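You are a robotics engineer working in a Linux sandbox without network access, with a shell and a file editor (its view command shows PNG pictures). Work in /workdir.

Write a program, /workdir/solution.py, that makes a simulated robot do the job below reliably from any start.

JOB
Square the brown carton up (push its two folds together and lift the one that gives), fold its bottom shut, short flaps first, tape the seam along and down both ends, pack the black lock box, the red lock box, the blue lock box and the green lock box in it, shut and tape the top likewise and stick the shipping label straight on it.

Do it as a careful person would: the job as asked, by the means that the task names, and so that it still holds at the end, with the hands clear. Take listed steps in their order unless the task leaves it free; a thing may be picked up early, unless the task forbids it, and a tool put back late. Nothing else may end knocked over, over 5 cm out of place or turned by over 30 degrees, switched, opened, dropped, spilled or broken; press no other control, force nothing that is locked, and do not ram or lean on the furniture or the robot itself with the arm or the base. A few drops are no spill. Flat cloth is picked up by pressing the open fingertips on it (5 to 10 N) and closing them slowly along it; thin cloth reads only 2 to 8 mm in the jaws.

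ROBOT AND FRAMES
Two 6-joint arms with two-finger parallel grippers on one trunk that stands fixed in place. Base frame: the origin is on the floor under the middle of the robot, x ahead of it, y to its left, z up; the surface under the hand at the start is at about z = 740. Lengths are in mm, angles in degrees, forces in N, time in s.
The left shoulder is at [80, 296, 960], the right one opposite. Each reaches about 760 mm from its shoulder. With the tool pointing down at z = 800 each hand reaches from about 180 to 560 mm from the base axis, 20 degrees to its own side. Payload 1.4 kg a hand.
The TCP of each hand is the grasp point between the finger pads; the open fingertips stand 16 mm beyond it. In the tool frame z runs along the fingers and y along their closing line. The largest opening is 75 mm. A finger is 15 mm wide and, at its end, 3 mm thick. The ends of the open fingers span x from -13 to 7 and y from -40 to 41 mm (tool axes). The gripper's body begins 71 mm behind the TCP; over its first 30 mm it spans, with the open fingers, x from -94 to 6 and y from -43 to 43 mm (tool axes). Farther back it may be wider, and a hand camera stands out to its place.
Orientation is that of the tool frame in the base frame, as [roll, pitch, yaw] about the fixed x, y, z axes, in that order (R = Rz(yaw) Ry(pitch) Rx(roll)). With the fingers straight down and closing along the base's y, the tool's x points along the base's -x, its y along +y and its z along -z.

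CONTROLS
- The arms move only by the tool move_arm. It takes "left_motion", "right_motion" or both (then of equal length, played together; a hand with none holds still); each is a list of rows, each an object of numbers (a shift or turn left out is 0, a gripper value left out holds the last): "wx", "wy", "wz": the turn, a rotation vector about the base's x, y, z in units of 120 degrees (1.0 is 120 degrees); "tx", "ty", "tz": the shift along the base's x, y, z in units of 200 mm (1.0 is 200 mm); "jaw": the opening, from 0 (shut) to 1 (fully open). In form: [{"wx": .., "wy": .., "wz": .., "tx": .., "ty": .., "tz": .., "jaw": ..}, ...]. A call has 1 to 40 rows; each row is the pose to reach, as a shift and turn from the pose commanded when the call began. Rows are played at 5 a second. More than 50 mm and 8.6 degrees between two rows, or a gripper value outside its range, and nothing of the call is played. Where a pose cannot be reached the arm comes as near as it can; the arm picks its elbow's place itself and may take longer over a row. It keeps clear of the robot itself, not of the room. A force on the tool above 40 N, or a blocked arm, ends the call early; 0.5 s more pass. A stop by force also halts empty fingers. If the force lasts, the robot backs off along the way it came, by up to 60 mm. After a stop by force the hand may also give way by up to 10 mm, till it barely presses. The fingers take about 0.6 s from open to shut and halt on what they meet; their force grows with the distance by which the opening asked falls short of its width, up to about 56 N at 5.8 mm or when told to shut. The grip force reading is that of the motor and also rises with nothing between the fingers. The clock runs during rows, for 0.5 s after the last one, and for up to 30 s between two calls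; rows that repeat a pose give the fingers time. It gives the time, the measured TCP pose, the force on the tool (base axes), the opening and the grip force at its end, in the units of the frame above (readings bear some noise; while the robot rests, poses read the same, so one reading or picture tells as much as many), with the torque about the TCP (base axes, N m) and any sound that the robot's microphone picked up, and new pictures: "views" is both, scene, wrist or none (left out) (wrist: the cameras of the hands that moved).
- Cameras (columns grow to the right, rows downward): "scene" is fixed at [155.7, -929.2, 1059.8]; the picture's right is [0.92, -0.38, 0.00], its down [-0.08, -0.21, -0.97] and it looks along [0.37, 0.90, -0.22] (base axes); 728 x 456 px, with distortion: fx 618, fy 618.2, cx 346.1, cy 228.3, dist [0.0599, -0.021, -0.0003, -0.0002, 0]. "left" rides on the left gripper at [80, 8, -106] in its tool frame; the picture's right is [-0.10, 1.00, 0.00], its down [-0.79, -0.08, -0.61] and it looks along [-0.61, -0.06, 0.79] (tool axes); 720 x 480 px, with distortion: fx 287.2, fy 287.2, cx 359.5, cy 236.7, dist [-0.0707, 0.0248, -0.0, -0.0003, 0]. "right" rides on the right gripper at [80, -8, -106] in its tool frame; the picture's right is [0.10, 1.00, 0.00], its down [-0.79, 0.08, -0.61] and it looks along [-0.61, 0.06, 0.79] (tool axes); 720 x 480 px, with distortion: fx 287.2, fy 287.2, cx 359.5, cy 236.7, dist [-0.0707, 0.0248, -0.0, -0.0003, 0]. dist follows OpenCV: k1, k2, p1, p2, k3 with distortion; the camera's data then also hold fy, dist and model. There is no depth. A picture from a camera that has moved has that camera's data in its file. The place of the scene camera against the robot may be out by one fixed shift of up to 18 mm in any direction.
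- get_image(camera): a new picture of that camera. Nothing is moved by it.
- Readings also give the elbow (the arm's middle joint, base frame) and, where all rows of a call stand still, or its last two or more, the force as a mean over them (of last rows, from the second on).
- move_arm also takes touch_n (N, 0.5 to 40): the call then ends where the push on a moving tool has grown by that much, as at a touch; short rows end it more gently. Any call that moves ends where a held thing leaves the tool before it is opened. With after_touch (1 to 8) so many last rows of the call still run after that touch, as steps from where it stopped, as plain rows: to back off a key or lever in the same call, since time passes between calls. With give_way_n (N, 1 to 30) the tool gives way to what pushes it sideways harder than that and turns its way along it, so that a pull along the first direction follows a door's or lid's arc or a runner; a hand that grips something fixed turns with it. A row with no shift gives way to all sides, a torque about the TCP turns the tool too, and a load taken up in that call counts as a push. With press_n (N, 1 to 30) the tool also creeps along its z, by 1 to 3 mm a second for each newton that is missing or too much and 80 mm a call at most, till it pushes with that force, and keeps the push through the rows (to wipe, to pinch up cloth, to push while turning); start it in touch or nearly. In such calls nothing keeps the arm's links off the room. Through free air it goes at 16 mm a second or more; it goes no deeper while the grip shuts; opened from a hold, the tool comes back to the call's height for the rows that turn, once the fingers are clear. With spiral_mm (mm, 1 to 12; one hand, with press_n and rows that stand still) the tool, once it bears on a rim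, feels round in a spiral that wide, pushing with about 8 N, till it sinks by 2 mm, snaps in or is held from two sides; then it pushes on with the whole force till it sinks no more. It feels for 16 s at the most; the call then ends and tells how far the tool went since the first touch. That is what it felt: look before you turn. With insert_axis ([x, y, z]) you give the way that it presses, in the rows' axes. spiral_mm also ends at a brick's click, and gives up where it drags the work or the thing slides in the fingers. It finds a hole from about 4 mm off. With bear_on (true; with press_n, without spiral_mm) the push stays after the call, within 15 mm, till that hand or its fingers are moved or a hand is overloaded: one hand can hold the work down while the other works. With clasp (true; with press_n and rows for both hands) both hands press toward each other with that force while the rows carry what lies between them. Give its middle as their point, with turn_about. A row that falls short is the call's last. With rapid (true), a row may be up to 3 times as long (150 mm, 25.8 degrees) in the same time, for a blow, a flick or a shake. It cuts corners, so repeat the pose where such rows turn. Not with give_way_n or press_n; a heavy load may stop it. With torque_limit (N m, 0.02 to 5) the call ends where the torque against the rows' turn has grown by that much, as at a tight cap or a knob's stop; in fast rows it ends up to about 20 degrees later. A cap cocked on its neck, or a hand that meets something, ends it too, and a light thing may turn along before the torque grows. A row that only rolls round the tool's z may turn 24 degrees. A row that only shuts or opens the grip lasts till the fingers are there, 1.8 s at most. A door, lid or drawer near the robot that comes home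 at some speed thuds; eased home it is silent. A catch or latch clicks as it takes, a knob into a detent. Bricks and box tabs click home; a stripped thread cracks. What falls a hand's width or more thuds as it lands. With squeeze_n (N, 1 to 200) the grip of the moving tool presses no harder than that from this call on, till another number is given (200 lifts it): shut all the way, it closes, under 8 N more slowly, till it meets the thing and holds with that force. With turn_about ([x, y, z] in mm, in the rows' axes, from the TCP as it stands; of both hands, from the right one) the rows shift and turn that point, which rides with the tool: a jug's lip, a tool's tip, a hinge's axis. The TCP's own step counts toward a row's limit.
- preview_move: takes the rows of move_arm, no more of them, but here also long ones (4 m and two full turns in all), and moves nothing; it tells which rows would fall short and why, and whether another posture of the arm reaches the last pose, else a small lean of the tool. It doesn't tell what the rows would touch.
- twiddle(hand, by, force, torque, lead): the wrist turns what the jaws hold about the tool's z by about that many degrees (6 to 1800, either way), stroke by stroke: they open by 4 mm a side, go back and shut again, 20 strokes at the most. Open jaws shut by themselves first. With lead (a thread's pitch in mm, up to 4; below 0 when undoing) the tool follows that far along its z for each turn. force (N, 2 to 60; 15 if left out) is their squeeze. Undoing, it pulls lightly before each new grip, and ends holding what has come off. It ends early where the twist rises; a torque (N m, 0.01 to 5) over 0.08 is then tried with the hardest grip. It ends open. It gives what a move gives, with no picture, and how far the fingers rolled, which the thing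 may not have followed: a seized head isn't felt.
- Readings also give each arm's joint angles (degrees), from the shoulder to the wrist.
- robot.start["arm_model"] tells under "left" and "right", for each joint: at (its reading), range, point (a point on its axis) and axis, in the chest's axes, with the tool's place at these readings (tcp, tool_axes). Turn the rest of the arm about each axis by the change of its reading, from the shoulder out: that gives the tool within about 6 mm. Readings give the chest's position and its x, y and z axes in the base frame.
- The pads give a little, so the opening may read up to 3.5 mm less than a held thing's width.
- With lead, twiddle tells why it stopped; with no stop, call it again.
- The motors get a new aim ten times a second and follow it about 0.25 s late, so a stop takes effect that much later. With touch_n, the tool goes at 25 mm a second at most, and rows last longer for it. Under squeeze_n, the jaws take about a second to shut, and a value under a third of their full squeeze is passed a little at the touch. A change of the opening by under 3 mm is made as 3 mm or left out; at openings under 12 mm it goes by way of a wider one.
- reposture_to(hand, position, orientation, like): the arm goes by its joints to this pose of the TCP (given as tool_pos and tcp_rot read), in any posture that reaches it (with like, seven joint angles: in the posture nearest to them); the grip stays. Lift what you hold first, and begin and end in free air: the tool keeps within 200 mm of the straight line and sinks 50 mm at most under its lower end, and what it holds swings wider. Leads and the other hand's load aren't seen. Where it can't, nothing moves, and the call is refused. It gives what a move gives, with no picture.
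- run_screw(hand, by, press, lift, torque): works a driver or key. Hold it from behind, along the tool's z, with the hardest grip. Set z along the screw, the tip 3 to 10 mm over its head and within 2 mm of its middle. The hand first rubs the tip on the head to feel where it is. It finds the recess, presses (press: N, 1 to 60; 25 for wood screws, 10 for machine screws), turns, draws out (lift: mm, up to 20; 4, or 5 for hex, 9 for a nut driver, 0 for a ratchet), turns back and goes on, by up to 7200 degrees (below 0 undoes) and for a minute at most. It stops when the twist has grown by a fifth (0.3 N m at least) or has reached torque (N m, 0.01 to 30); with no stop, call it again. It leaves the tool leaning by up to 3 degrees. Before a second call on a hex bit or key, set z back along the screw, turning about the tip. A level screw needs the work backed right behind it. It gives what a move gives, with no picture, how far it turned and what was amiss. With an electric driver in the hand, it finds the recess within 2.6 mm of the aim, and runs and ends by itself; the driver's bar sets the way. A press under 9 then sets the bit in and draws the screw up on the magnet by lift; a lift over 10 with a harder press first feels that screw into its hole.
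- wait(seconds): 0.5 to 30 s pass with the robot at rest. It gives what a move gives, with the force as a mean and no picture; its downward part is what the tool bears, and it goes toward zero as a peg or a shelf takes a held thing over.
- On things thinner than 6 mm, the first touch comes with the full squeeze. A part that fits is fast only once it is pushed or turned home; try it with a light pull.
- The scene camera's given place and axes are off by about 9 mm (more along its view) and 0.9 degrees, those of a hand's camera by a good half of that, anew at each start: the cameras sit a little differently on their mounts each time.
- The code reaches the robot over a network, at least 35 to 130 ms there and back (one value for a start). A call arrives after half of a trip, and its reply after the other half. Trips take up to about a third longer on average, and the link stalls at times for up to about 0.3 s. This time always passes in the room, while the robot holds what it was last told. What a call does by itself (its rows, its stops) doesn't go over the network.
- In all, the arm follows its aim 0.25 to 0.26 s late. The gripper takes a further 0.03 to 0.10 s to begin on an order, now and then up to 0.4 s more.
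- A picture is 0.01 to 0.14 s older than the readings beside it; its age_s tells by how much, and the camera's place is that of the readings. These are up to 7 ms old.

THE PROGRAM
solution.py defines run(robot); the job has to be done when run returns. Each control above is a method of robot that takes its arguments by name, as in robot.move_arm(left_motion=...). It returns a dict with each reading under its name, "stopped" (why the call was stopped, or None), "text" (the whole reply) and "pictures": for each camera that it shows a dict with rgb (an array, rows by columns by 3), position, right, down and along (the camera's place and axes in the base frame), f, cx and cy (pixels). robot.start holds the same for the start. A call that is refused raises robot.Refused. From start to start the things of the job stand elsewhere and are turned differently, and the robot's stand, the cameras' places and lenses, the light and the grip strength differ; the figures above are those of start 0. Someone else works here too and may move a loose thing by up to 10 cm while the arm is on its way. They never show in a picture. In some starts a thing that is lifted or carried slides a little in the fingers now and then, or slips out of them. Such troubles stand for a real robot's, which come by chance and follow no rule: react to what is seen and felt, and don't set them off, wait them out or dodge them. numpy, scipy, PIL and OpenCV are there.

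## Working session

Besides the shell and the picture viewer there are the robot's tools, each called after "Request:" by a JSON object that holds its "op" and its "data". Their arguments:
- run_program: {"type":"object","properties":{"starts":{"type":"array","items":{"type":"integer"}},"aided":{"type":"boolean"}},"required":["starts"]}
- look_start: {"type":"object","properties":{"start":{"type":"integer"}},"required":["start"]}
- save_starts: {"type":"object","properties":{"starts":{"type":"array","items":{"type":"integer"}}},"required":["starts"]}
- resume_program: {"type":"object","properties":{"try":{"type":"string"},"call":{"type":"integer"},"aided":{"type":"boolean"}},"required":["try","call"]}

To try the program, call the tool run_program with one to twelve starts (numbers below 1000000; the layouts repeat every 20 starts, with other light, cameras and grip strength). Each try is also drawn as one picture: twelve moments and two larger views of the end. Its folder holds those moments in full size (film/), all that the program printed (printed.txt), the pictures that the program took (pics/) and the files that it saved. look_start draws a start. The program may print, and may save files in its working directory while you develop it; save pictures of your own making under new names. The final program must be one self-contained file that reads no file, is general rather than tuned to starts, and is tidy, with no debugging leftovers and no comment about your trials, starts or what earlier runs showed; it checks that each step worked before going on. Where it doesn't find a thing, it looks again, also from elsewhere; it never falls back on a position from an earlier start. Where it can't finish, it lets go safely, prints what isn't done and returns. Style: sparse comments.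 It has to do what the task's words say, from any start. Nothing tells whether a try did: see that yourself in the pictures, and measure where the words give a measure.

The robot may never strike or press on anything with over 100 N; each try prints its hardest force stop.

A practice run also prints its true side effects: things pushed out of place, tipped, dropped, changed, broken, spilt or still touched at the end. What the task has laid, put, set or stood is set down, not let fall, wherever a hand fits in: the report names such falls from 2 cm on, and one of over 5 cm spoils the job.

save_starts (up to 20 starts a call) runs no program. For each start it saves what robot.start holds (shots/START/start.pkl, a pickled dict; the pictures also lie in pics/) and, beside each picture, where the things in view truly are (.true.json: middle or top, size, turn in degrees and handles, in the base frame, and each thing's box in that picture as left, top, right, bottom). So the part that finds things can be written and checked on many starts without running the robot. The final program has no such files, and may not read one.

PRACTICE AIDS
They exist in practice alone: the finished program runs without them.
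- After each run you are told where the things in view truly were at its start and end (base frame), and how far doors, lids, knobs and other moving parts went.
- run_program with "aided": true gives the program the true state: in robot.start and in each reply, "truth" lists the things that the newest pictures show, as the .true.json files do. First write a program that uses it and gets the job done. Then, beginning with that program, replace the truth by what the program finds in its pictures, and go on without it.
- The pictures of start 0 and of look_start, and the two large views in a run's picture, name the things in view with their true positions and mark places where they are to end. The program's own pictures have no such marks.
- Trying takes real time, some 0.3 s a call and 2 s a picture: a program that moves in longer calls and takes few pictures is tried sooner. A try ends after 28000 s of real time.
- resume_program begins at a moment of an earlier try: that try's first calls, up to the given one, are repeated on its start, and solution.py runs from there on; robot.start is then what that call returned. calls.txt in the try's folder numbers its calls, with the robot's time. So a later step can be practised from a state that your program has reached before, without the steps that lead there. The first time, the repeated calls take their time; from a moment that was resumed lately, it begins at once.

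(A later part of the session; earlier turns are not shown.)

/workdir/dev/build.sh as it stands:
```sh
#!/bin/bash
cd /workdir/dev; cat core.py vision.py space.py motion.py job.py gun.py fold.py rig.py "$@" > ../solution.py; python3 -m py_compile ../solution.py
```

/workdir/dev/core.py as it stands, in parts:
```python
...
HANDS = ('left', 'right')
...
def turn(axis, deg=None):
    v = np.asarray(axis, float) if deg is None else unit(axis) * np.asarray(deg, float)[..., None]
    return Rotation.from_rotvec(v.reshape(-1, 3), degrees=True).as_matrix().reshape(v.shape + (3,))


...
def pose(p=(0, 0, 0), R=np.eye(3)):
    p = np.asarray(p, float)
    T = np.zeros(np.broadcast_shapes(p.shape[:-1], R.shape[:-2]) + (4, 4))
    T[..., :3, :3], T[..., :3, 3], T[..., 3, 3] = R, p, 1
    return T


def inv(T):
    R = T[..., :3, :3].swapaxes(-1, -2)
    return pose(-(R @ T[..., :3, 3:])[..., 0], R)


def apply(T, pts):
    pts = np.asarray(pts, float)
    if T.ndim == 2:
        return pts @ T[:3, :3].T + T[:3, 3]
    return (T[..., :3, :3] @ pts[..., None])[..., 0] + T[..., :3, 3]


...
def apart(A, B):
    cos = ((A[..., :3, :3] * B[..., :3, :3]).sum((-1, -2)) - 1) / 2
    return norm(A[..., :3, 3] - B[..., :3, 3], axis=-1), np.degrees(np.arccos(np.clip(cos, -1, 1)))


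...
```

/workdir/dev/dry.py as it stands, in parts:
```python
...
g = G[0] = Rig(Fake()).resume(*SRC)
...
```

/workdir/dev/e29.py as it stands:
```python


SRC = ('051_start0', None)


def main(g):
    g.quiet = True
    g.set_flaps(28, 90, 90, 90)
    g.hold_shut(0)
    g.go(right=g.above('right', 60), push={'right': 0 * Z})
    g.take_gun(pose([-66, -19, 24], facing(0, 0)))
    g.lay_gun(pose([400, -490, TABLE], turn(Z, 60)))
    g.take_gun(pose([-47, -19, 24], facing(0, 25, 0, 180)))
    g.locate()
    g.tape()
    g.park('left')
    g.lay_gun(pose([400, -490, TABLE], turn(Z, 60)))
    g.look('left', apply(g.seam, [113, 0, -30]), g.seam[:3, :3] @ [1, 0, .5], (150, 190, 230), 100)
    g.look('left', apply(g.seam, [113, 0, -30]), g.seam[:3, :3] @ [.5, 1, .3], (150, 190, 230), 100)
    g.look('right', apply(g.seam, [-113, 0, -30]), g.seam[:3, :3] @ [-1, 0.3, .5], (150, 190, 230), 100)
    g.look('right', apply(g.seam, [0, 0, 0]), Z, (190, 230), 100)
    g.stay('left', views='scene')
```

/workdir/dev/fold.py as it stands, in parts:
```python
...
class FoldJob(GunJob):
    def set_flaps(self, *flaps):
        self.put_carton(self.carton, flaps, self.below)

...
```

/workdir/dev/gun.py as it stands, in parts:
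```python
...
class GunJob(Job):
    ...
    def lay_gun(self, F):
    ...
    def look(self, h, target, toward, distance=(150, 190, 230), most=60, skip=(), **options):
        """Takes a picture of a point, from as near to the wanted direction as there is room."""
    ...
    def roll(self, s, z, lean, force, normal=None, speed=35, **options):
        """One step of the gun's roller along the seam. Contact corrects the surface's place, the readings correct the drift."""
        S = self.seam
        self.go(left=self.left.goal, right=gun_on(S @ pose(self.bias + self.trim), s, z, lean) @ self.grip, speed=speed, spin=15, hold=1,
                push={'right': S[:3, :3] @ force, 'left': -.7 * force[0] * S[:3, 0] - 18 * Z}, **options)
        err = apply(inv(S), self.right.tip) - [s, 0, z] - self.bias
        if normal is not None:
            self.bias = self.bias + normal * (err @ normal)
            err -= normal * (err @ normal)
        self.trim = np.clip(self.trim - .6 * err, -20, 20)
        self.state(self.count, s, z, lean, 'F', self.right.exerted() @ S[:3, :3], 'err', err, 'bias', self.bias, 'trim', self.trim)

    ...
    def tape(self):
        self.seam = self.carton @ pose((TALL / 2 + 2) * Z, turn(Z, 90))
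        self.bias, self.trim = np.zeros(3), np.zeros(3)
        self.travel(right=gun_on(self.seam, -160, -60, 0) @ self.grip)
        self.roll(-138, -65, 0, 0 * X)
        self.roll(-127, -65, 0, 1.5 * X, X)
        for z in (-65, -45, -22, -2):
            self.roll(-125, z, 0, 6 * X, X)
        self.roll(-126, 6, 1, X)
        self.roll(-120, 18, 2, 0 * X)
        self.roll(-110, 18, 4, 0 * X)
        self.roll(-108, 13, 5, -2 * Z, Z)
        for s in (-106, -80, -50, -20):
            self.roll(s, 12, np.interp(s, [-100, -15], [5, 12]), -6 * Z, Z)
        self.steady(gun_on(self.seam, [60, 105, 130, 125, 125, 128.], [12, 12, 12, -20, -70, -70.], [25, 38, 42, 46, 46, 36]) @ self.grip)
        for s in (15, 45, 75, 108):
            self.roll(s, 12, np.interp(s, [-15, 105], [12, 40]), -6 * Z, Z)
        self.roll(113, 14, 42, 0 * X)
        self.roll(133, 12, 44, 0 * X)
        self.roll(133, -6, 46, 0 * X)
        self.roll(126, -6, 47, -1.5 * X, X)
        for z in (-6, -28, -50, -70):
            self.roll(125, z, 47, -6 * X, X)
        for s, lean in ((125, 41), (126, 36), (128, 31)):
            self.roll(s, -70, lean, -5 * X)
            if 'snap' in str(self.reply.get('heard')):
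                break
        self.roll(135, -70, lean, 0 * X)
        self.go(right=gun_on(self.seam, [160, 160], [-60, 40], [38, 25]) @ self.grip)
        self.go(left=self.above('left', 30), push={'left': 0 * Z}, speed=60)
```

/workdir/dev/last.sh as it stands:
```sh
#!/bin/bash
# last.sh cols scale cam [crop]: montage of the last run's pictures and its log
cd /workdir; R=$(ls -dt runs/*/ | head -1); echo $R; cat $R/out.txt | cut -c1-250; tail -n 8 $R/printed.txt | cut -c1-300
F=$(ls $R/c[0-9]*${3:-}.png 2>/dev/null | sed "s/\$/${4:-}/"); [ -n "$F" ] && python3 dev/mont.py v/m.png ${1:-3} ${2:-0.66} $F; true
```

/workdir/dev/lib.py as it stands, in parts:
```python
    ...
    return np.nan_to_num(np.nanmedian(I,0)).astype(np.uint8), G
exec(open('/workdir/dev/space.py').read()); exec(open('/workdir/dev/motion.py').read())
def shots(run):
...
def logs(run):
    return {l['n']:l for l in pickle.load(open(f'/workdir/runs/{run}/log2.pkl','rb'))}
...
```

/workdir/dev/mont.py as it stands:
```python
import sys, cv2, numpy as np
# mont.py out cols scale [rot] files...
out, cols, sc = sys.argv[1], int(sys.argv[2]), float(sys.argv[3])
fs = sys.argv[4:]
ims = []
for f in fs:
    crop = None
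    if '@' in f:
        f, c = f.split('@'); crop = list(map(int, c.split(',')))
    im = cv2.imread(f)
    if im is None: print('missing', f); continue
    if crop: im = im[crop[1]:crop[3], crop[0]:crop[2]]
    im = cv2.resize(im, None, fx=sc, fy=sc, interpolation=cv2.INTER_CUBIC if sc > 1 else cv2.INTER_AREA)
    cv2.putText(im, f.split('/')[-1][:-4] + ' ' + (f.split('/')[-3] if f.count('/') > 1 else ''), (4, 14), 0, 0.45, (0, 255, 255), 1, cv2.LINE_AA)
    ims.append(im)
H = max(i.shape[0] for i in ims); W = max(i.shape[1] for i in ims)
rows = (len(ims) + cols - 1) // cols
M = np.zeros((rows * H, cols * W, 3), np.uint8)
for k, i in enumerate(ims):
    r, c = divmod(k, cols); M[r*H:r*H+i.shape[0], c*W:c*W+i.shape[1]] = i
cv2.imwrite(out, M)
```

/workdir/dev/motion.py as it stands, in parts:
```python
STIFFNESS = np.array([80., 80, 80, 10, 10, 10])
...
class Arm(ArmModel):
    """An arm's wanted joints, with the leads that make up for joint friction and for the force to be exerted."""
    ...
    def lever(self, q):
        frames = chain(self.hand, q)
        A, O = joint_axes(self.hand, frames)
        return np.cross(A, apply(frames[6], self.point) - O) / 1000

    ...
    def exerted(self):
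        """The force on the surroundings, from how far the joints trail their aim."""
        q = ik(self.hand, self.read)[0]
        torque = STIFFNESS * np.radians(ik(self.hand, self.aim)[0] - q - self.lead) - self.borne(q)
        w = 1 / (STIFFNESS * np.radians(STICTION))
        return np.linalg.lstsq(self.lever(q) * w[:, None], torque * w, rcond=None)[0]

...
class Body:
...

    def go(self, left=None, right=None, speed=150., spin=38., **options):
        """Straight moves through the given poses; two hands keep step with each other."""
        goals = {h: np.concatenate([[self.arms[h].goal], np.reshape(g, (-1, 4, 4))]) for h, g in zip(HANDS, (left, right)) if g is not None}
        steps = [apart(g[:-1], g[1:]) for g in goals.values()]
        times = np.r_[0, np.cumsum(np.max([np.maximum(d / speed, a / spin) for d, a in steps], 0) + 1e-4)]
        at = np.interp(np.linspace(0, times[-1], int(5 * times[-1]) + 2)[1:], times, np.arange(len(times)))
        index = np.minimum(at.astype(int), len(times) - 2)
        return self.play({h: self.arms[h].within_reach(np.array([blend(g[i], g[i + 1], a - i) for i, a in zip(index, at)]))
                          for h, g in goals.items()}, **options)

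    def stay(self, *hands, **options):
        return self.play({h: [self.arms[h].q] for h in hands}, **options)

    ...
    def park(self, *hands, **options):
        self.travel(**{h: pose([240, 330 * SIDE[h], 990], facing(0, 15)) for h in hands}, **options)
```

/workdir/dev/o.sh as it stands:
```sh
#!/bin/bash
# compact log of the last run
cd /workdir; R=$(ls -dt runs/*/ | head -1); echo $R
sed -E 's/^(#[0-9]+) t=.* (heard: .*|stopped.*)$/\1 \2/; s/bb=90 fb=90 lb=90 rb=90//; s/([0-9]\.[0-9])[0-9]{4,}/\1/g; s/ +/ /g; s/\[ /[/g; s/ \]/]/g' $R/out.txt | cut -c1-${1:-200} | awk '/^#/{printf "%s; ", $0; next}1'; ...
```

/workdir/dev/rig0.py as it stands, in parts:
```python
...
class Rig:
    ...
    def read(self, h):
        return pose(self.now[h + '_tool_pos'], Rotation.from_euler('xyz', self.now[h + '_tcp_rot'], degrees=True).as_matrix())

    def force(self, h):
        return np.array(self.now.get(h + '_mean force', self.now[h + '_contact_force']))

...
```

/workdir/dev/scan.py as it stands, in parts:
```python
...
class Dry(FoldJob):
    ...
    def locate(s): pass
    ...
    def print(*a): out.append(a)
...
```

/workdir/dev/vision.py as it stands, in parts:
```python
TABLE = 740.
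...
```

View /workdir/runs/052_start0/film.png

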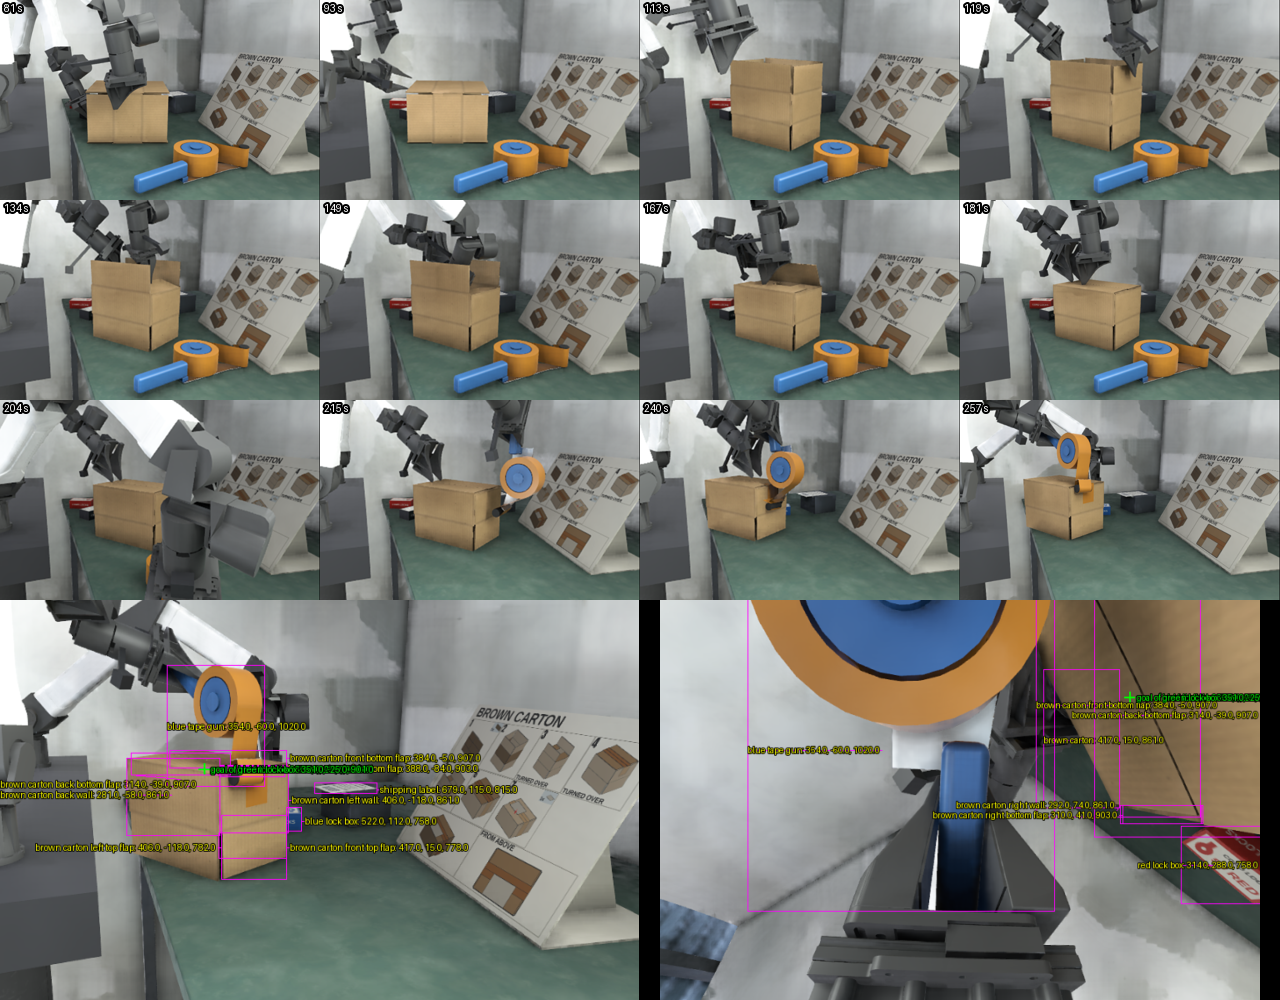

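```bash
cd /workdir && cat > dev/lg.py <<'E'
exec(open('/workdir/dev/lib.py').read())
run=sys.argv[1]; L=logs(run)
for n in range(int(sys.argv[2]),int(sys.argv[3])+1):
    l=L[n]; S=l['memo'].get('seam',np.eye(4)); out=[]
    if len(sys.argv)>4: S=L[int(sys.argv[4])]['memo']['seam']
    for h in HANDS:
        a=Arm.__new__(Arm); a.__dict__.update(l['arms'][h])
        out+=[h[0],apply(inv(S),a.tip),'P',a.push@S[:3,:3],'F',a.exerted()@S[:3,:3],'C',np.array(l['reply'][h+'_contact_force'])@S[:3,:3]]
    print(n,l['reply']['time'],*out)
E
python3 dev/lg.py 052_start0 86 96 | sed 's/  */ /g; s/\[ /[/g'
```

```text
86 215.4 l [77. -1.9 6.1] P [0. 0. -15.] F [-0.5 -0.1 -16.1] C [0.9 -0. 18.1] r [-152.9 0.1 -60.7] P [0. 0. 0.] F [-0.5 0.2 -0.1] C [-6.9 -4.9 -1.2]
87 216.9 l [76.8 -1.8 2.3] P [0. 0. -18.] F [1.6 -0.1 -17.7] C [0.7 0.6 19.8] r [-131.7 2.4 -68.7] P [0. 0. 0.] F [-0.4 0.1 0.2] C [-5. -3.3 -3.1]
88 218.1 l [76.8 -1.6 2.2] P [-1.1 -0. -18. ] F [0.7 -0.1 -17.6] C [1.5 -0.6 18.7] r [-127.2 1.6 -66.5] P [1.5 0. 0. ] F [1.4 -0.8 -1.4] C [-6.5 -2.8 -2.7]
89 219.3 l [72. -3.2 5.7] P [-4.2 -0. -18. ] F [-0.7 -0. -16.8] C [1.3 0.9 18.3] r [-116.1 -0.9 -66.6] P [6. 0. 0.] F [5. 0.6 0.8] C [-7.6 -1.6 -3.9]
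90 220.8 l [71.3 -2.4 5.8] P [-4.2 -0. -18. ] F [0.3 -0.1 -16.2] C [2. 0.2 18.5] r [-113.7 1.7 -48. ] P [6. 0. 0.] F [5.5 0. 0.4] C [-4.1 1.4 -9.2]
91 222.6 l [71. -2.7 6.7] P [-4.2 -0. -18. ] F [-0. -0.1 -16.6] C [2.2 -0.1 18.1] r [-111.9 2.1 -24.2] P [6. 0. 0.] F [5.6 0.1 0.9] C [-6.4 0.7 -6.8]
92 224.2 l [70.4 -2.4 7.5] P [-4.2 -0. -18. ] F [0.4 -0.1 -16.4] C [2.3 0.7 18.1] r [-109.2 0.7 -2.2] P [6. 0. 0.] F [5.6 0.2 0.8] C [-4.7 2.3 -7.7]
93 225.7 l [71.1 -3.3 6.3] P [-0.7 0. -18. ] F [3.6 -0. -16.6] C [-1.1 -0.2 18.4] r [-98.5 -3.6 9.9] P [1. 0. 0.] F [-0.1 0.3 0.1] C [-1.3 -0.4 -7. ]
94 227.0 l [72.6 -3.1 6.8] P [0. 0. -18.] F [2.8 0. -17.5] C [-2.5 -0. 18.2] r [-109.5 -1.9 19.1] P [0. 0. 0.] F [-0.4 0.4 0.6] C [-2.6 -2.7 -4.5]
95 228.3 l [73.1 -3. 4.9] P [0. 0. -18.] F [3.4 -0. -16.9] C [0.1 0.7 18.3] r [-97.6 0.4 18.9] P [0. 0. 0.] F [-0.2 0.4 0.9] C [-4.1 -2.6 -0.9]
96 229.5 l [73.1 -3. 4.9] P [0. 0. -18.] F [3.4 -0. -16.9] C [-0.3 -0.4 18.7] r [-96.2 5.9 8.4] P [0. 0. -2.] F [0.1 -0.1 -0.8] C [-3.9 -4.2 0.3]
```

```bash
cd /workdir && cat > dev/e30.py <<'E'


SRC = ('051_start0', None)


def main(g):
    g.quiet = True
    g.park('left')
    g.lay_gun(pose([400, -490, TABLE], turn(Z, 60)))
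    g.look('left', apply(g.seam, [113, 0, -20]), g.seam[:3, :3] @ [1, 0, .6], (120, 150, 190), 100)
    g.look('left', apply(g.seam, [113, 0, -20]), g.seam[:3, :3] @ [.3, 1, .3], (150, 190, 230), 100)
    g.look('right', apply(g.seam, [-113, 0, -10]), g.seam[:3, :3] @ [-1, 0.3, .7], (120, 150, 190), 100)
    g.look('right', apply(g.seam, [0, 0, 0]), Z, (190, 230), 100)
E
dev/build.sh e30.py; python3 dev/dry.py 122
```

```text
resumed 122 281.6
resumed 122 281.6
```

Request:
{"op": "resume_program", "data": {"try": "051_start0", "call": 122, "aided": true}}

```text
start 0: the program ran to its end; ended at 313 s after 10 calls; force stops 0; side effects: none; picture: runs/053_start0/film.png
truly, at the start (base frame, mm): brown carton middle [415.0, -91.0, 742.0], turned -110.0 degrees; black lock box middle [336.0, 121.0, 758.0], turned -149.0 degrees; brown carton inside top [378.0, -78.0, 818.0], turned -110.0 degrees; red lock box middle [314.0, 288.0, 758.0], turned 158.0 degrees; blue lock box middle [522.0, 112.0, 758.0], turned 165.0 degrees; green lock box middle [478.0, 234.0, 758.0], turned -9.0 degrees; shipping label middle [679.0, 115.0, 815.0], turned -83.0 degrees; brown carton front bottom flap middle [336.0, -63.0, 742.0], turned to 0.0 degrees (shut 90.0, open 0.0); brown carton left bottom flap middle [352.0, -31.0, 748.0], turned to 0.0 degrees (shut 90.0, open 0.0); brown carton back bottom flap middle [286.0, -204.0, 751.0], turned to 0.0 degrees (shut 90.0, open 0.0); brown carton left wall middle [427.0, -58.0, 748.0], turned to 2.0 degrees (shut 90.0, open 0.0); brown carton back wall middle [365.0, -232.0, 751.0], turned to 178.0 degrees (shut 90.0, open 0.0); brown carton right bottom flap middle [278.0, -239.0, 744.0], turned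 to -0.0 degrees (shut 90.0, open 0.0); brown carton right wall middle [353.0, -266.0, 744.0], turned to 2.0 degrees (shut 90.0, open 0.0); brown carton left top flap middle [502.0, -85.0, 748.0], turned to 0.0 degrees (shut 90.0, open 0.0); brown carton front top flap middle [494.0, -120.0, 742.0], turned to 0.0 degrees (shut 90.0, open 0.0)
truly, at the end (base frame, mm): brown carton middle [494.0, -93.0, 861.0], turned 128.0 degrees; black lock box middle [336.0, 121.0, 758.0], turned -149.0 degrees; brown carton inside top [433.0, -140.0, 901.0], turned 128.0 degrees; red lock box middle [314.0, 288.0, 758.0], turned 158.0 degrees; blue lock box middle [522.0, 112.0, 758.0], turned 165.0 degrees; green lock box middle [478.0, 234.0, 758.0], turned -9.0 degrees; shipping label middle [679.0, 115.0, 815.0], turned -83.0 degrees; brown carton back bottom flap middle [400.0, -160.0, 907.0], turned to 90.2 degrees (shut 90.0, open 0.0); brown carton right bottom flap middle [386.0, -80.0, 903.0], turned to 89.9 degrees (shut 90.0, open 0.0); brown carton right wall middle [364.0, -50.0, 861.0], turned to 88.2 degrees (shut 90.0, open 0.0); brown carton left bottom flap middle [477.0, -196.0, 903.0], turned to 89.9 degrees (shut 90.0, open 0.0); brown carton front bottom flap middle [464.0, -117.0, 907.0], turned to 90.2 degrees (shut 90.0, open 0.0); brown carton back wall middle [369.0, -183.0, 861.0], turned to 91.8 degrees (shut 90.0, open 0.0); brown carton left wall middle [500.0, -227.0, 861.0], turned to 88.2 degrees (shut 90.0, open 0.0); brown carton right top flap middle [364.0, -50.0, 782.0], turned to -0.0 degrees (shut 90.0, open 0.0); brown carton back top flap middle [370.0, -183.0, 778.0], turned to 1.4 degrees (shut 90.0, open 0.0)
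truly, parts that move: brown carton front bottom flap turns from 90 (shut) to 0 (open) degrees: 0 at the start, 0 to 90.3 on the way, 90.2 at the end; brown carton left bottom flap turns from 90 (shut) to 0 (open) degrees: 0 at the start, 0 to 90 on the way, 89.9 at the end; brown carton back bottom flap turns from 90 (shut) to 0 (open) degrees: 0 at the start, 0 to 90.3 on the way, 90.2 at the end; brown carton left wall turns from 90 (shut) to 0 (open) degrees: 2 at the start, 2 to 88.3 on the way, 88.2 at the end; brown carton back wall turns from 90 (shut) to 0 (open) degrees: 178 at the start, 91.7 to 178 on the way, 91.8 at the end; brown carton right bottom flap turns from 90 (shut) to 0 (open) degrees: -0 at the start, -0 to 90 on the way, 89.9 at the end; brown carton right wall turns from 90 (shut) to 0 (open) degrees: 2 at the start, 2 to 88.3 on the way, 88.2 at the end; brown carton left top flap turns from 90 (shut) to 0 (open) degrees: 0 at the start, 0 to 0 on the way, 0 at the end
```

```bash
cd /workdir && dev/last.sh 2 0.9
```

```text
runs/053_start0/
resumed 122 281.6
```

View /workdir/v/m.png

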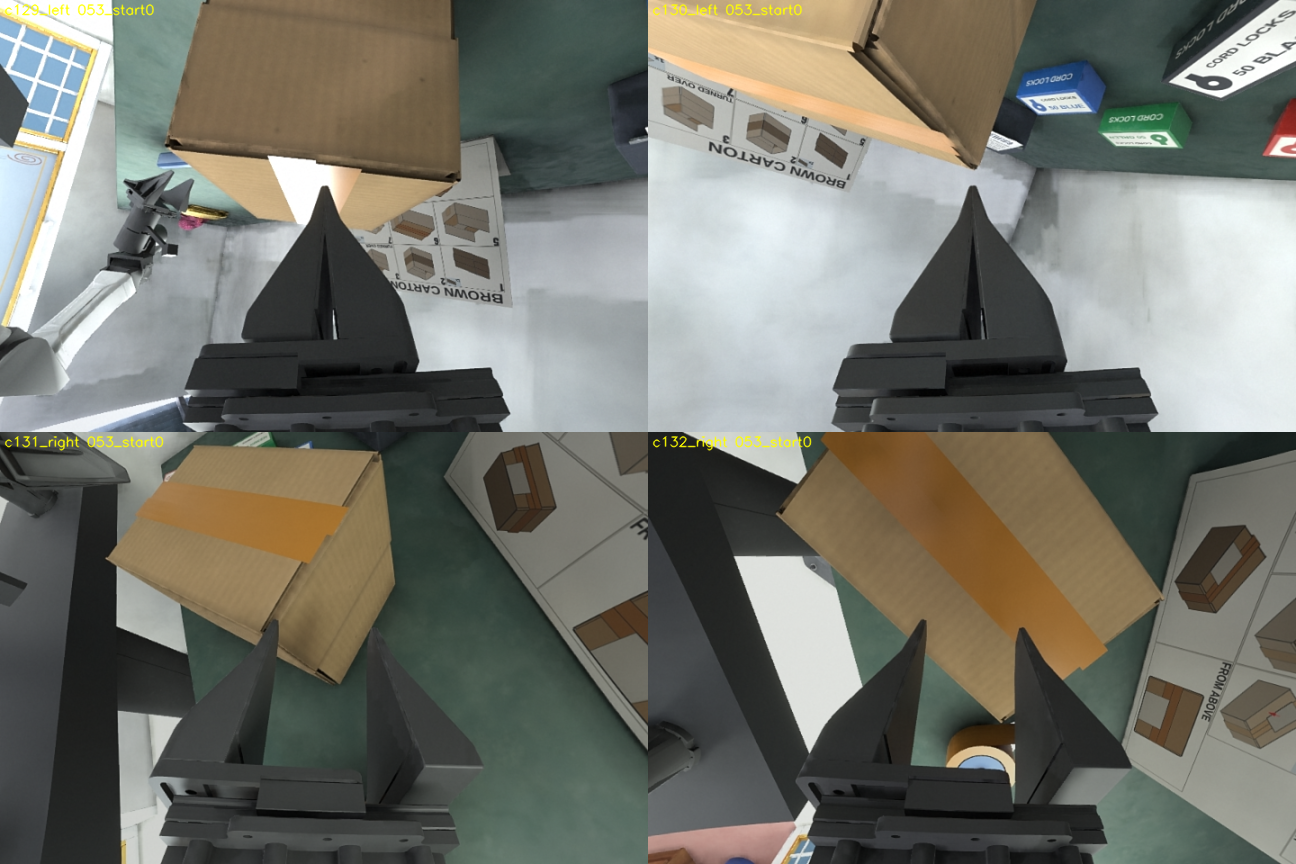

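```bash
cd /workdir && python3 - <<'E'
s=open('dev/motion.py').read()
s=s.replace("def go(self, left=None, right=None, speed=150., spin=38., **options):","def go(self, left=None, right=None, speed=150., spin=38., rows=1, **options):")
s=s.replace("int(5 * times[-1]) + 2)[1:]","max(int(5 * times[-1]) + 1, rows) + 1)[1:]")
open('dev/motion.py','w').write(s)
s=open('dev/gun.py').read()
s=s.replace("spin=15, hold=1,\n                push={'right': S[:3, :3] @ force, 'left': -.7 * force[0] * S[:3, 0] - 18 * Z}","spin=15, hold=1,\n                rows=int(1.5 * abs(force[0] - self.right.push @ S[:3, 0]) + .5 * abs(force[2] - self.right.push[2])),\n                push={'right': S[:3, :3] @ force, 'left': -.45 * force[0] * S[:3, 0] - 22 * Z}")
s=s.replace("""        for z in (-65, -45, -22, -2):
            self.roll(-125, z, 0, 6 * X, X)
        self.roll(-126, 6, 1, X)
        self.roll(-120, 18, 2, 0 * X)
        self.roll(-110, 18, 4, 0 * X)
        self.roll(-108, 13, 5, -2 * Z, Z)
        for s in (-106, -80, -50, -20):""","""        for z, f in ((-65, 4), (-45, 4), (-45, 5), (-25, 5), (-25, 6), (-4, 6)):
            self.roll(-125, z, 0, f * X, X)
        self.roll(-126, -2, 1, 0 * X)
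        self.roll(-122, 19, 2, 0 * X)
        self.roll(-98, 19, 4, 0 * X)
        self.roll(-96, 13, 5, -2 * Z, Z)
        for s in (-96, -75, -50, -20):""")
s=s.replace("""        for z in (-6, -28, -50, -70):
            self.roll(125, z, 47, -6 * X, X)""","""        for z, f in ((-6, 6), (-25, 6), (-25, 5), (-48, 5), (-48, 4), (-70, 4)):
            self.roll(125, z, 47, -f * X, X)""")
s=s.replace("self.roll(s, -70, lean, -5 * X)","self.roll(s, -70, lean, -4 * X)")
open('dev/gun.py','w').write(s)
s=open('dev/e29.py').read().replace('051_start0','052_start0')
a=s.index("    g.set_flaps(28"); b=s.index("    g.locate()")
open('dev/e29.py','w').write((s[:a]+s[b:]).replace("    g.stay('left', views='scene')\n",""))
E
dev/build.sh e29.py; python3 dev/dry.py 85
```

```text
resumed 85 209.2
steady 8.506719143564048 9.0 65 250 60 180
     123 128 -70 31 F [-4.2  0.3  0.8] err [1.5 0.3 0.4] bias [-21.    0.   22.2] trim [-5.7  1.8  1.9] K [ 430.4 -140.   861.3] yaw -144.0 bb=90 fb=90 lb=90 rb=90 rw=88
     124 135 -70 31 F [-0. -0. -0.] err [-5.7  1.8  1.9] bias [-21.    0.   22.2] trim [-2.2  0.7  0.8] K [ 430.4 -140.   861.3] yaw -144.0 bb=90 fb=90 lb=90 rb=90 rw=88
```

Request:
{"op": "resume_program", "data": {"try": "052_start0", "call": 85, "aided": true}}

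```text
start 0: the program ran to its end; ended at 217 s after 2 calls; force stops 0; side effects: ct carton back bottom is still touched; ct carton front bottom is still touched; ct gun is still touched; picture: runs/054_start0/film.png
truly, at the start (base frame, mm): brown carton middle [415.0, -91.0, 742.0], turned -110.0 degrees; black lock box middle [336.0, 121.0, 758.0], turned -149.0 degrees; brown carton inside top [378.0, -78.0, 818.0], turned -110.0 degrees; red lock box middle [314.0, 288.0, 758.0], turned 158.0 degrees; blue lock box middle [522.0, 112.0, 758.0], turned 165.0 degrees; green lock box middle [478.0, 234.0, 758.0], turned -9.0 degrees; shipping label middle [679.0, 115.0, 815.0], turned -83.0 degrees; brown carton front bottom flap middle [336.0, -63.0, 742.0], turned to 0.0 degrees (shut 90.0, open 0.0); brown carton left bottom flap middle [352.0, -31.0, 748.0], turned to 0.0 degrees (shut 90.0, open 0.0); brown carton back bottom flap middle [286.0, -204.0, 751.0], turned to 0.0 degrees (shut 90.0, open 0.0); brown carton left wall middle [427.0, -58.0, 748.0], turned to 2.0 degrees (shut 90.0, open 0.0); brown carton back wall middle [365.0, -232.0, 751.0], turned to 178.0 degrees (shut 90.0, open 0.0); brown carton right bottom flap middle [278.0, -239.0, 744.0], turned to -0.0 degrees (shut 90.0, open 0.0); brown carton right wall middle [353.0, -266.0, 744.0], turned to 2.0 degrees (shut 90.0, open 0.0); brown carton left top flap middle [502.0, -85.0, 748.0], turned to 0.0 degrees (shut 90.0, open 0.0); brown carton front top flap middle [494.0, -120.0, 742.0], turned to 0.0 degrees (shut 90.0, open 0.0)
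truly, at the end (base frame, mm): brown carton middle [491.0, -95.0, 861.0], turned 126.0 degrees; black lock box middle [336.0, 121.0, 758.0], turned -149.0 degrees; red lock box middle [314.0, 288.0, 758.0], turned 158.0 degrees; shipping label middle [679.0, 115.0, 815.0], turned -83.0 degrees; brown carton right bottom flap middle [383.0, -79.0, 904.0], turned to 89.1 degrees (shut 90.0, open 0.0); blue tape gun middle [522.0, -295.0, 964.0], turned 174.0 degrees; brown carton right wall middle [362.0, -47.0, 861.0], turned to 88.2 degrees (shut 90.0, open 0.0); brown carton front bottom flap middle [462.0, -116.0, 922.0], turned to 67.1 degrees (shut 90.0, open 0.0); brown carton back bottom flap middle [393.0, -160.0, 919.0], turned to 72.6 degrees (shut 90.0, open 0.0); brown carton back wall middle [363.0, -181.0, 861.0], turned to 91.8 degrees (shut 90.0, open 0.0); brown carton left bottom flap middle [471.0, -197.0, 904.0], turned to 88.9 degrees (shut 90.0, open 0.0); brown carton left wall middle [492.0, -229.0, 861.0], turned to 88.2 degrees (shut 90.0, open 0.0); brown carton front top flap middle [490.0, -95.0, 778.0], turned to 0.5 degrees (shut 90.0, open 0.0); brown carton back top flap middle [364.0, -180.0, 778.0], turned to 1.6 degrees (shut 90.0, open 0.0); brown carton left top flap middle [492.0, -229.0, 782.0], turned to 0.0 degrees (shut 90.0, open 0.0); carton leaflet middle [769.0, -290.0, 873.0], turned -98.0 degrees
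truly, parts that move: brown carton front bottom flap turns from 90 (shut) to 0 (open) degrees: 0 at the start, 0 to 90.3 on the way, 67.1 at the end; brown carton left bottom flap turns from 90 (shut) to 0 (open) degrees: 0 at the start, 0 to 90 on the way, 88.9 at the end; brown carton back bottom flap turns from 90 (shut) to 0 (open) degrees: 0 at the start, 0 to 90.3 on the way, 72.6 at the end; brown carton left wall turns from 90 (shut) to 0 (open) degrees: 2 at the start, 2 to 88.3 on the way, 88.2 at the end; brown carton back wall turns from 90 (shut) to 0 (open) degrees: 178 at the start, 91.7 to 178 on the way, 91.8 at the end; brown carton right bottom flap turns from 90 (shut) to 0 (open) degrees: -0 at the start, -0 to 90 on the way, 89.1 at the end; brown carton right wall turns from 90 (shut) to 0 (open) degrees: 2 at the start, 2 to 88.3 on the way, 88.2 at the end; brown carton left top flap turns from 90 (shut) to 0 (open) degrees: 0 at the start, 0 to 0 on the way, 0 at the end
```

```bash
cd /workdir && cut -c1-420 runs/054_start0/out.txt; grep -h -o "'left_contact_force[^]]*\]" /dev/null; python3 dev/lg.py 054_start0 86 87 87 | sed 's/  */ /g; s/\[ /[/g'
```

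```text
resumed 85 209.2
#87 t=217.5 (25) | l [402.8 -92.6 951. ] err [ 15.7 -16.6  41.2] F [ -0.3   0.5 -25.9] w 40.0 | r [ 484.2 -251.4  824.4] err [-26.8   0.5 -18.6] F [1.7 0.2 1.7] w 21.8 stopped: stopped in row 5 (left hand): the arm was blocked (hand on something outside); the commanded pose is now the measured one stops so far: 1 stopped in row 5 (left hand): the arm was blocked (hand on something outside); the commanded pose is now 
FAILED stopped in row 5 (left hand): the arm was blocked (hand on something outside); the commanded pose is now the measured one
86 215.4 l [77.1 -1.7 6.1] P [0. 0. -15.] F [-0.6 -0.1 -16.2] C [-0.5 1. 17.2] r [-153. 1.3 -60.5] P [0. 0. 0.] F [-0.5 -0.2 0.1] C [-7.6 -4.7 -2.3]
87 217.5 l [54.6 -5.4 43. ] P [0. 0. -22.] F [0.6 -0. -25.9] C [6.1 0.2 4.6] r [-121.8 21.5 -83.6] P [0. 0. 0.] F [-0.8 -1.5 1.7] C [1.1 -0.2 -2.5]
```

```bash
cd /workdir && sed -i 's/ - 22 \* Z}/ - 18 * Z}/' dev/gun.py && dev/build.sh e29.py; python3 - <<'E'
exec(open('/workdir/dev/lib.py').read())
for run,n in (('054_start0',86),('052_start0',90),('052_start0',105),('047_start0',90)):
    a=Arm.__new__(Arm); a.__dict__.update(logs(run)[n]['arms']['left'])
    print(np.degrees(a.lever(a.q)@(-18*Z)/STIFFNESS), apart(a.aim,a.read), a.q)
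E
```

```text
[ 0.   6.1  5.3 19.9  1.5 -0.2] (np.float64(145.76344404535197), np.float64(27.395610936609653)) [ 46.8  13.3 119.1 -10.1  80.9  -2.6]
[ 0.   6.1  5.3 19.9  1.5 -0.2] (np.float64(152.54375250897186), np.float64(28.82678051627442)) [ 46.8  13.3 119.1 -10.1  80.9  -2.6]
[ 0.   5.9  3.3  2.  18.7 -0.1] (np.float64(134.03085709058442), np.float64(23.795184463983368)) [22.6 50.2 74.3 48.6 26.9 96.5]
[ 0.   5.6  5.  15.9  2.9 -0.2] (np.float64(117.29383282677851), np.float64(22.668240384683436)) [ 43.6  10.5 115.1   8.   74.7 -11. ]
```

Request:
{"op": "resume_program", "data": {"try": "052_start0", "call": 85, "aided": true}}

```text
start 0: the program ran to its end; ended at 313 s after 51 calls; force stops 0; side effects: none; picture: runs/055_start0/film.png
truly, at the start (base frame, mm): brown carton middle [415.0, -91.0, 742.0], turned -110.0 degrees; black lock box middle [336.0, 121.0, 758.0], turned -149.0 degrees; brown carton inside top [378.0, -78.0, 818.0], turned -110.0 degrees; red lock box middle [314.0, 288.0, 758.0], turned 158.0 degrees; blue lock box middle [522.0, 112.0, 758.0], turned 165.0 degrees; green lock box middle [478.0, 234.0, 758.0], turned -9.0 degrees; shipping label middle [679.0, 115.0, 815.0], turned -83.0 degrees; brown carton front bottom flap middle [336.0, -63.0, 742.0], turned to 0.0 degrees (shut 90.0, open 0.0); brown carton left bottom flap middle [352.0, -31.0, 748.0], turned to 0.0 degrees (shut 90.0, open 0.0); brown carton back bottom flap middle [286.0, -204.0, 751.0], turned to 0.0 degrees (shut 90.0, open 0.0); brown carton left wall middle [427.0, -58.0, 748.0], turned to 2.0 degrees (shut 90.0, open 0.0); brown carton back wall middle [365.0, -232.0, 751.0], turned to 178.0 degrees (shut 90.0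, open 0.0); brown carton right bottom flap middle [278.0, -239.0, 744.0], turned to -0.0 degrees (shut 90.0, open 0.0); brown carton right wall middle [353.0, -266.0, 744.0], turned to 2.0 degrees (shut 90.0, open 0.0); brown carton left top flap middle [502.0, -85.0, 748.0], turned to 0.0 degrees (shut 90.0, open 0.0); brown carton front top flap middle [494.0, -120.0, 742.0], turned to 0.0 degrees (shut 90.0, open 0.0)
truly, at the end (base frame, mm): brown carton middle [500.0, -88.0, 861.0], turned 132.0 degrees; black lock box middle [336.0, 121.0, 758.0], turned -149.0 degrees; brown carton inside top [443.0, -139.0, 901.0], turned 132.0 degrees; red lock box middle [314.0, 288.0, 758.0], turned 158.0 degrees; blue lock box middle [522.0, 112.0, 758.0], turned 165.0 degrees; green lock box middle [478.0, 234.0, 758.0], turned -9.0 degrees; shipping label middle [679.0, 115.0, 815.0], turned -83.0 degrees; brown carton back bottom flap middle [412.0, -161.0, 907.0], turned to 90.2 degrees (shut 90.0, open 0.0); brown carton right wall middle [367.0, -54.0, 861.0], turned to 88.3 degrees (shut 90.0, open 0.0); brown carton right bottom flap middle [392.0, -83.0, 903.0], turned to 89.9 degrees (shut 90.0, open 0.0); brown carton left bottom flap middle [492.0, -192.0, 903.0], turned to 89.9 degrees (shut 90.0, open 0.0); brown carton front bottom flap middle [472.0, -113.0, 907.0], turned to 90.2 degrees (shut 90.0, open 0.0); brown carton back wall middle [383.0, -187.0, 861.0], turned to 91.7 degrees (shut 90.0, open 0.0); brown carton right top flap middle [367.0, -54.0, 782.0], turned to -0.0 degrees (shut 90.0, open 0.0); brown carton left wall middle [516.0, -221.0, 861.0], turned to 88.3 degrees (shut 90.0, open 0.0); brown carton back top flap middle [384.0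, -186.0, 778.0], turned to 1.2 degrees (shut 90.0, open 0.0)
truly, parts that move: brown carton front bottom flap turns from 90 (shut) to 0 (open) degrees: 0 at the start, 0 to 90.3 on the way, 90.2 at the end; brown carton left bottom flap turns from 90 (shut) to 0 (open) degrees: 0 at the start, 0 to 89.9 on the way, 89.9 at the end; brown carton back bottom flap turns from 90 (shut) to 0 (open) degrees: 0 at the start, 0 to 90.3 on the way, 90.2 at the end; brown carton left wall turns from 90 (shut) to 0 (open) degrees: 2 at the start, 2 to 88.3 on the way, 88.3 at the end; brown carton back wall turns from 90 (shut) to 0 (open) degrees: 178 at the start, 91.7 to 178 on the way, 91.7 at the end; brown carton right bottom flap turns from 90 (shut) to 0 (open) degrees: -0 at the start, -0 to 90 on the way, 89.9 at the end; brown carton right wall turns from 90 (shut) to 0 (open) degrees: 2 at the start, 2 to 88.3 on the way, 88.3 at the end; brown carton left top flap turns from 90 (shut) to 0 (open) degrees: 0 at the start, 0 to 0 on the way, 0 at the end
```

```bash
cd /workdir && dev/o.sh 170 | sed 's/ 861.3\]/]/; s/rw=88//; s/bb=90//'; dev/last.sh 2 0.8 >/dev/null
```

```text
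runs/055_start0/
resumed 85 209.2
 87 -138 -65 0 F [-0.4 0.1 0.1] err [6.5 2.1 -3.5] bias [0. 0. 0.] trim [-3.9 -1.2 2.1] K [430.4 -140. 861.4] yaw -144.0  fb=90 rb=90 
 88 -127 -65 0 F [1.3 -0.2 -0.7] err [0. 0.6 -1.1] bias [-0.2 0. 0.] trim [-3.9 -1.6 2.8] K [430.4 -140. 861.4] yaw -144.0  fb=90 rb=90 
 89 -125 -65 0 F [4. -0.1 0.3] err [0. 0.5 -1.3] bias [-4.2 0. 0.] trim [-3.9 -1.9 3.6] K [430.5 -139.9 861.5] yaw -144.0  fb=90 rb=90 
 90 -125 -45 0 F [3.6 0.5 1.2] err [0. 1. -1.9] bias [-3.5 0. 0.] trim [-3.9 -2.5 4.7] K [429.9 -138.9 862.5] yaw -143.9  fb=90 rb=90 
 91 -125 -45 0 F [4.7 -0.5 0.] err [0. 1.6 1.7] bias [-2.7 0. 0.] trim [-3.9 -3.4 3.7] K [428.8 -137.2 864.1] yaw -144.0  fb=90 rb=90 
#92 heard: rip;  92 -125 -25 0 F [4.6 -0.4 0.5] err [0. 2.8 -1.8] bias [0.3 0. 0.] trim [-3.9 -5.1 4.7] K [427.2 -135.2 866.3] yaw -144.0 z [-0.03, 0.04, 1.0]  fb=90 rb=90 
 93 -125 -25 0 F [5.7 -1. -0.8] err [0. -0.1 2.2] bias [3.5 0. 0.] trim [-3.9 -5. 3.4] K [426.3 -131.8 868.3] yaw -143.5 z [-0.04, 0.06, 1.0]  fb=90 rb=90 
 94 -125 -4 0 F [5.5 -0.4 0.] err [0. -0.6 -1.3] bias [6.9 0. 0.] trim [-3.9 -4.6 4.2] K [425. -129.9 870.] yaw -143.5 z [-0.05, 0.07, 1.0]  fb=90 rb=90 
#95 heard: rip;  95 -126 -2 1 F [0.1 0. 0.4] err [-4.3 -1.7 1.1] bias [6.9 0. 0.] trim [-1.3 -3.6 3.6] K [431.4 -138.5 861.4] yaw -143.6  fb=90 rb=90 
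 96 -122 19 2 F [-0.2 0.5 1.4] err [1.3 -2.1 -1.6] bias [6.9 0. 0.] trim [-2.1 -2.4 4.5] K [431.4 -138.5 861.4] yaw -143.6  fb=90 rb=90 
 97 -98 19 4 F [-0.4 -0.6 -0.9] err [2.7 -0.5 2.3] bias [6.9 0. 0.] trim [-3.8 -2.1 3.2] K [431.4 -138.5 861.4] yaw -143.6  fb=90 rb=90 
 98 -96 13 5 F [-0.3 -0.7 -2.3] err [1.4 2.6 0.] bias [6.9 0. -1.1] trim [-4.6 -3.6 3.2] K [431.4 -138.5 861.4] yaw -143.6  fb=90 rb=90 
#99 heard: rip;  99 -96 12 5.3 F [-0.2 -0.3 -6.1] err [0.3 -0.6 0.] bias [6.9 0. 0.3] trim [-4.8 -3.2 3.2] K [431.4 -138.4 861.4] yaw -143.5  fb=90 rb=90 
 100 -75 12 7.0 F [0.4 0.4 -5.] err [-10.1 -2.7 0.] bias [6.9 0. 0.2] trim [1.2 -1.6 3.2] K [431.4 -138.4 861.4] yaw -143.5  fb=90 rb=90 
#101 heard: rip;  101 -50 12 9.1 F [0.6 0.3 -5.] err [-5.9 -0.2 0.] bias [6.9 0. 0.3] trim [4.8 -1.5 3.2] K [431.4 -138.3 861.4] yaw -143.5  fb=90 rb=90 
#102 heard: rip;  102 -20 12 11.5 F [0.4 0.4 -5.] err [2. 0.1 0.] bias [6.9 0. 0.4] trim [3.6 -1.6 3.2] K [431.4 -138.3 861.4] yaw -143.5  fb=90 rb=90 
steady 8.5 9.0 65 250 60 180
 106 steady [1.1 -1.2 -15.9] [64.6 -51.7 12.8] K [431.4 -138.5 861.4] yaw -143.6  fb=90 rb=90 
#107 heard: rip;  107 15 12 19.0 F [0.1 0.2 -5.3] err [4.5 2. 0.] bias [6.9 0. 0.8] trim [0.9 -2.8 3.2] K [431.4 -138.3 861.6] yaw -143.5  fb=90 rb=90 
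#108 heard: rip;  108 45 12 26.0 F [0.7 0.7 -4.7] err [-2.4 -0.1 0.] bias [6.9 0. 1.1] trim [2.3 -2.7 3.2] K [431.4 -138.2 861.6] yaw -143.4  fb=90 rb=90 
#109 heard: rip;  109 75 12 33.0 F [0.4 0.5 -4.8] err [3.6 -3.1 0.] bias [6.9 0. 0.7] trim [0.2 -0.9 3.2] K [431.4 -138.2 861.6] yaw -143.4  fb=90 rb=90 
#110 heard: rip;  110 108 12 40.0 F [0.5 0.9 -0.4] err [19.2 2.6 0.] bias [6.9 0. -24.2] trim [-11.3 -2.5 3.2] K [431.4 -138. 861.6] yaw -143.3  fb=90 rb=90 
#111 heard: rip;  111 113 14 42 F [-1.3 -0.2 0.7] err [5.7 -9.5 -1.6] bias [6.9 0. -24.2] trim [-14.7 3.2 4.1] K [431.4 -138. 861.6] yaw -143.3  fb=90 rb=90 
 112 133 12 44 F [0. 0.4 0.7] err [-11.8 2.1 3.5] bias [6.9 0. -24.2] trim [-7.7 2. 2.] K [431.4 -138. 861.6] yaw -143.3  fb=90 rb=90 
 113 133 -6 46 F [0.8 0.9 0.6] err [-8.1 0.1 2.8] bias [6.9 0. -24.2] trim [-2.8 1.9 0.4] K [431.4 -138. 861.6] yaw -143.3  fb=90 rb=90 
 114 126 -6 47 F [-0.2 1.3 0.9] err [0. -0.1 3.4] bias [1.9 0. -24.2] trim [-2.8 2. -1.7] K [431.4 -138. 861.6] yaw -143.3  fb=90 rb=90 
#115 heard: rip;  115 125 -6 47 F [-6. 0.9 -0.3] err [0. -2.7 0.4] bias [1.8 0. -24.2] trim [-2.8 3.6 -1.9] K [432.1 -138. 861.6] yaw -143.2  fb=90 rb=90 
#116 heard: rip;  116 125 -25 47 F [-6.4 0.6 -0.9] err [0. -1.6 4.4] bias [2.2 0. -24.2] trim [-2.8 4.6 -4.5] K [432.2 -138. 861.6] yaw -143.2  fb=90 rb=90 
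 117 125 -25 47 F [-4.9 1. -0.3] err [0. 0.3 -3.6] bias [1.8 0. -24.2] trim [-2.8 4.4 -2.4] K [432.2 -138. 861.6] yaw -143.2  fb=90 rb=90 
 118 125 -48 47 F [-5.4 0.6 -0.6] err [0. 0.7 -0.3] bias [2.1 0. -24.2] trim [-2.8 4. -2.2] K [432.3 -138. 861.6] yaw -143.3  fb=90 rb=90 
 119 125 -48 47 F [-4.6 -0.2 -0.2] err [0. 3. -4.1] bias [2.1 0. -24.2] trim [-2.8 2.2 0.2] K [432.3 -138. 861.6] yaw -143.3  fb=90 rb=90 
 120 125 -70 47 F [-4.7 -0.6 -0.5] err [0. 0.6 3.4] bias [1.9 0. -24.2] trim [-2.8 1.8 -1.8] K [432.3 -138. 861.6] yaw -143.3  fb=90 rb=90 
 121 125 -70 41 F [-6.3 -1.4 -3.7] err [3.9 -5. 8.] bias [1.9 0. -24.2] trim [-5.2 4.9 -6.6] K [435.2 -138.5 861.6] yaw -141.9  fb=90 rb=90 
 122 126 -70 36 F [-7.8 -2.8 -7.] err [8.4 -9.7 11.5] bias [1.9 0. -24.2] trim [-10.2 10.7 -13.5] K [438.8 -138.3 861.5] yaw -140.4  fb=90 rb=90 
 123 128 -70 31 F [-8.4 -3.7 -9.6] err [12.7 -16.8 15.6] bias [1.9 0. -24.2] trim [-17.8 20. -20.] K [440.9 -138. 861.4] yaw -139.2  fb=90 rb=90 
 124 135 -70 31 F [-3.7 -1.5 -6.5] err [17.1 -14.6 5.] bias [1.9 0. -24.2] trim [-20. 20. -20.] K [440.9 -138. 861.5] yaw -139.2  fb=90 rb=90 
#125 heard: snap; 
```

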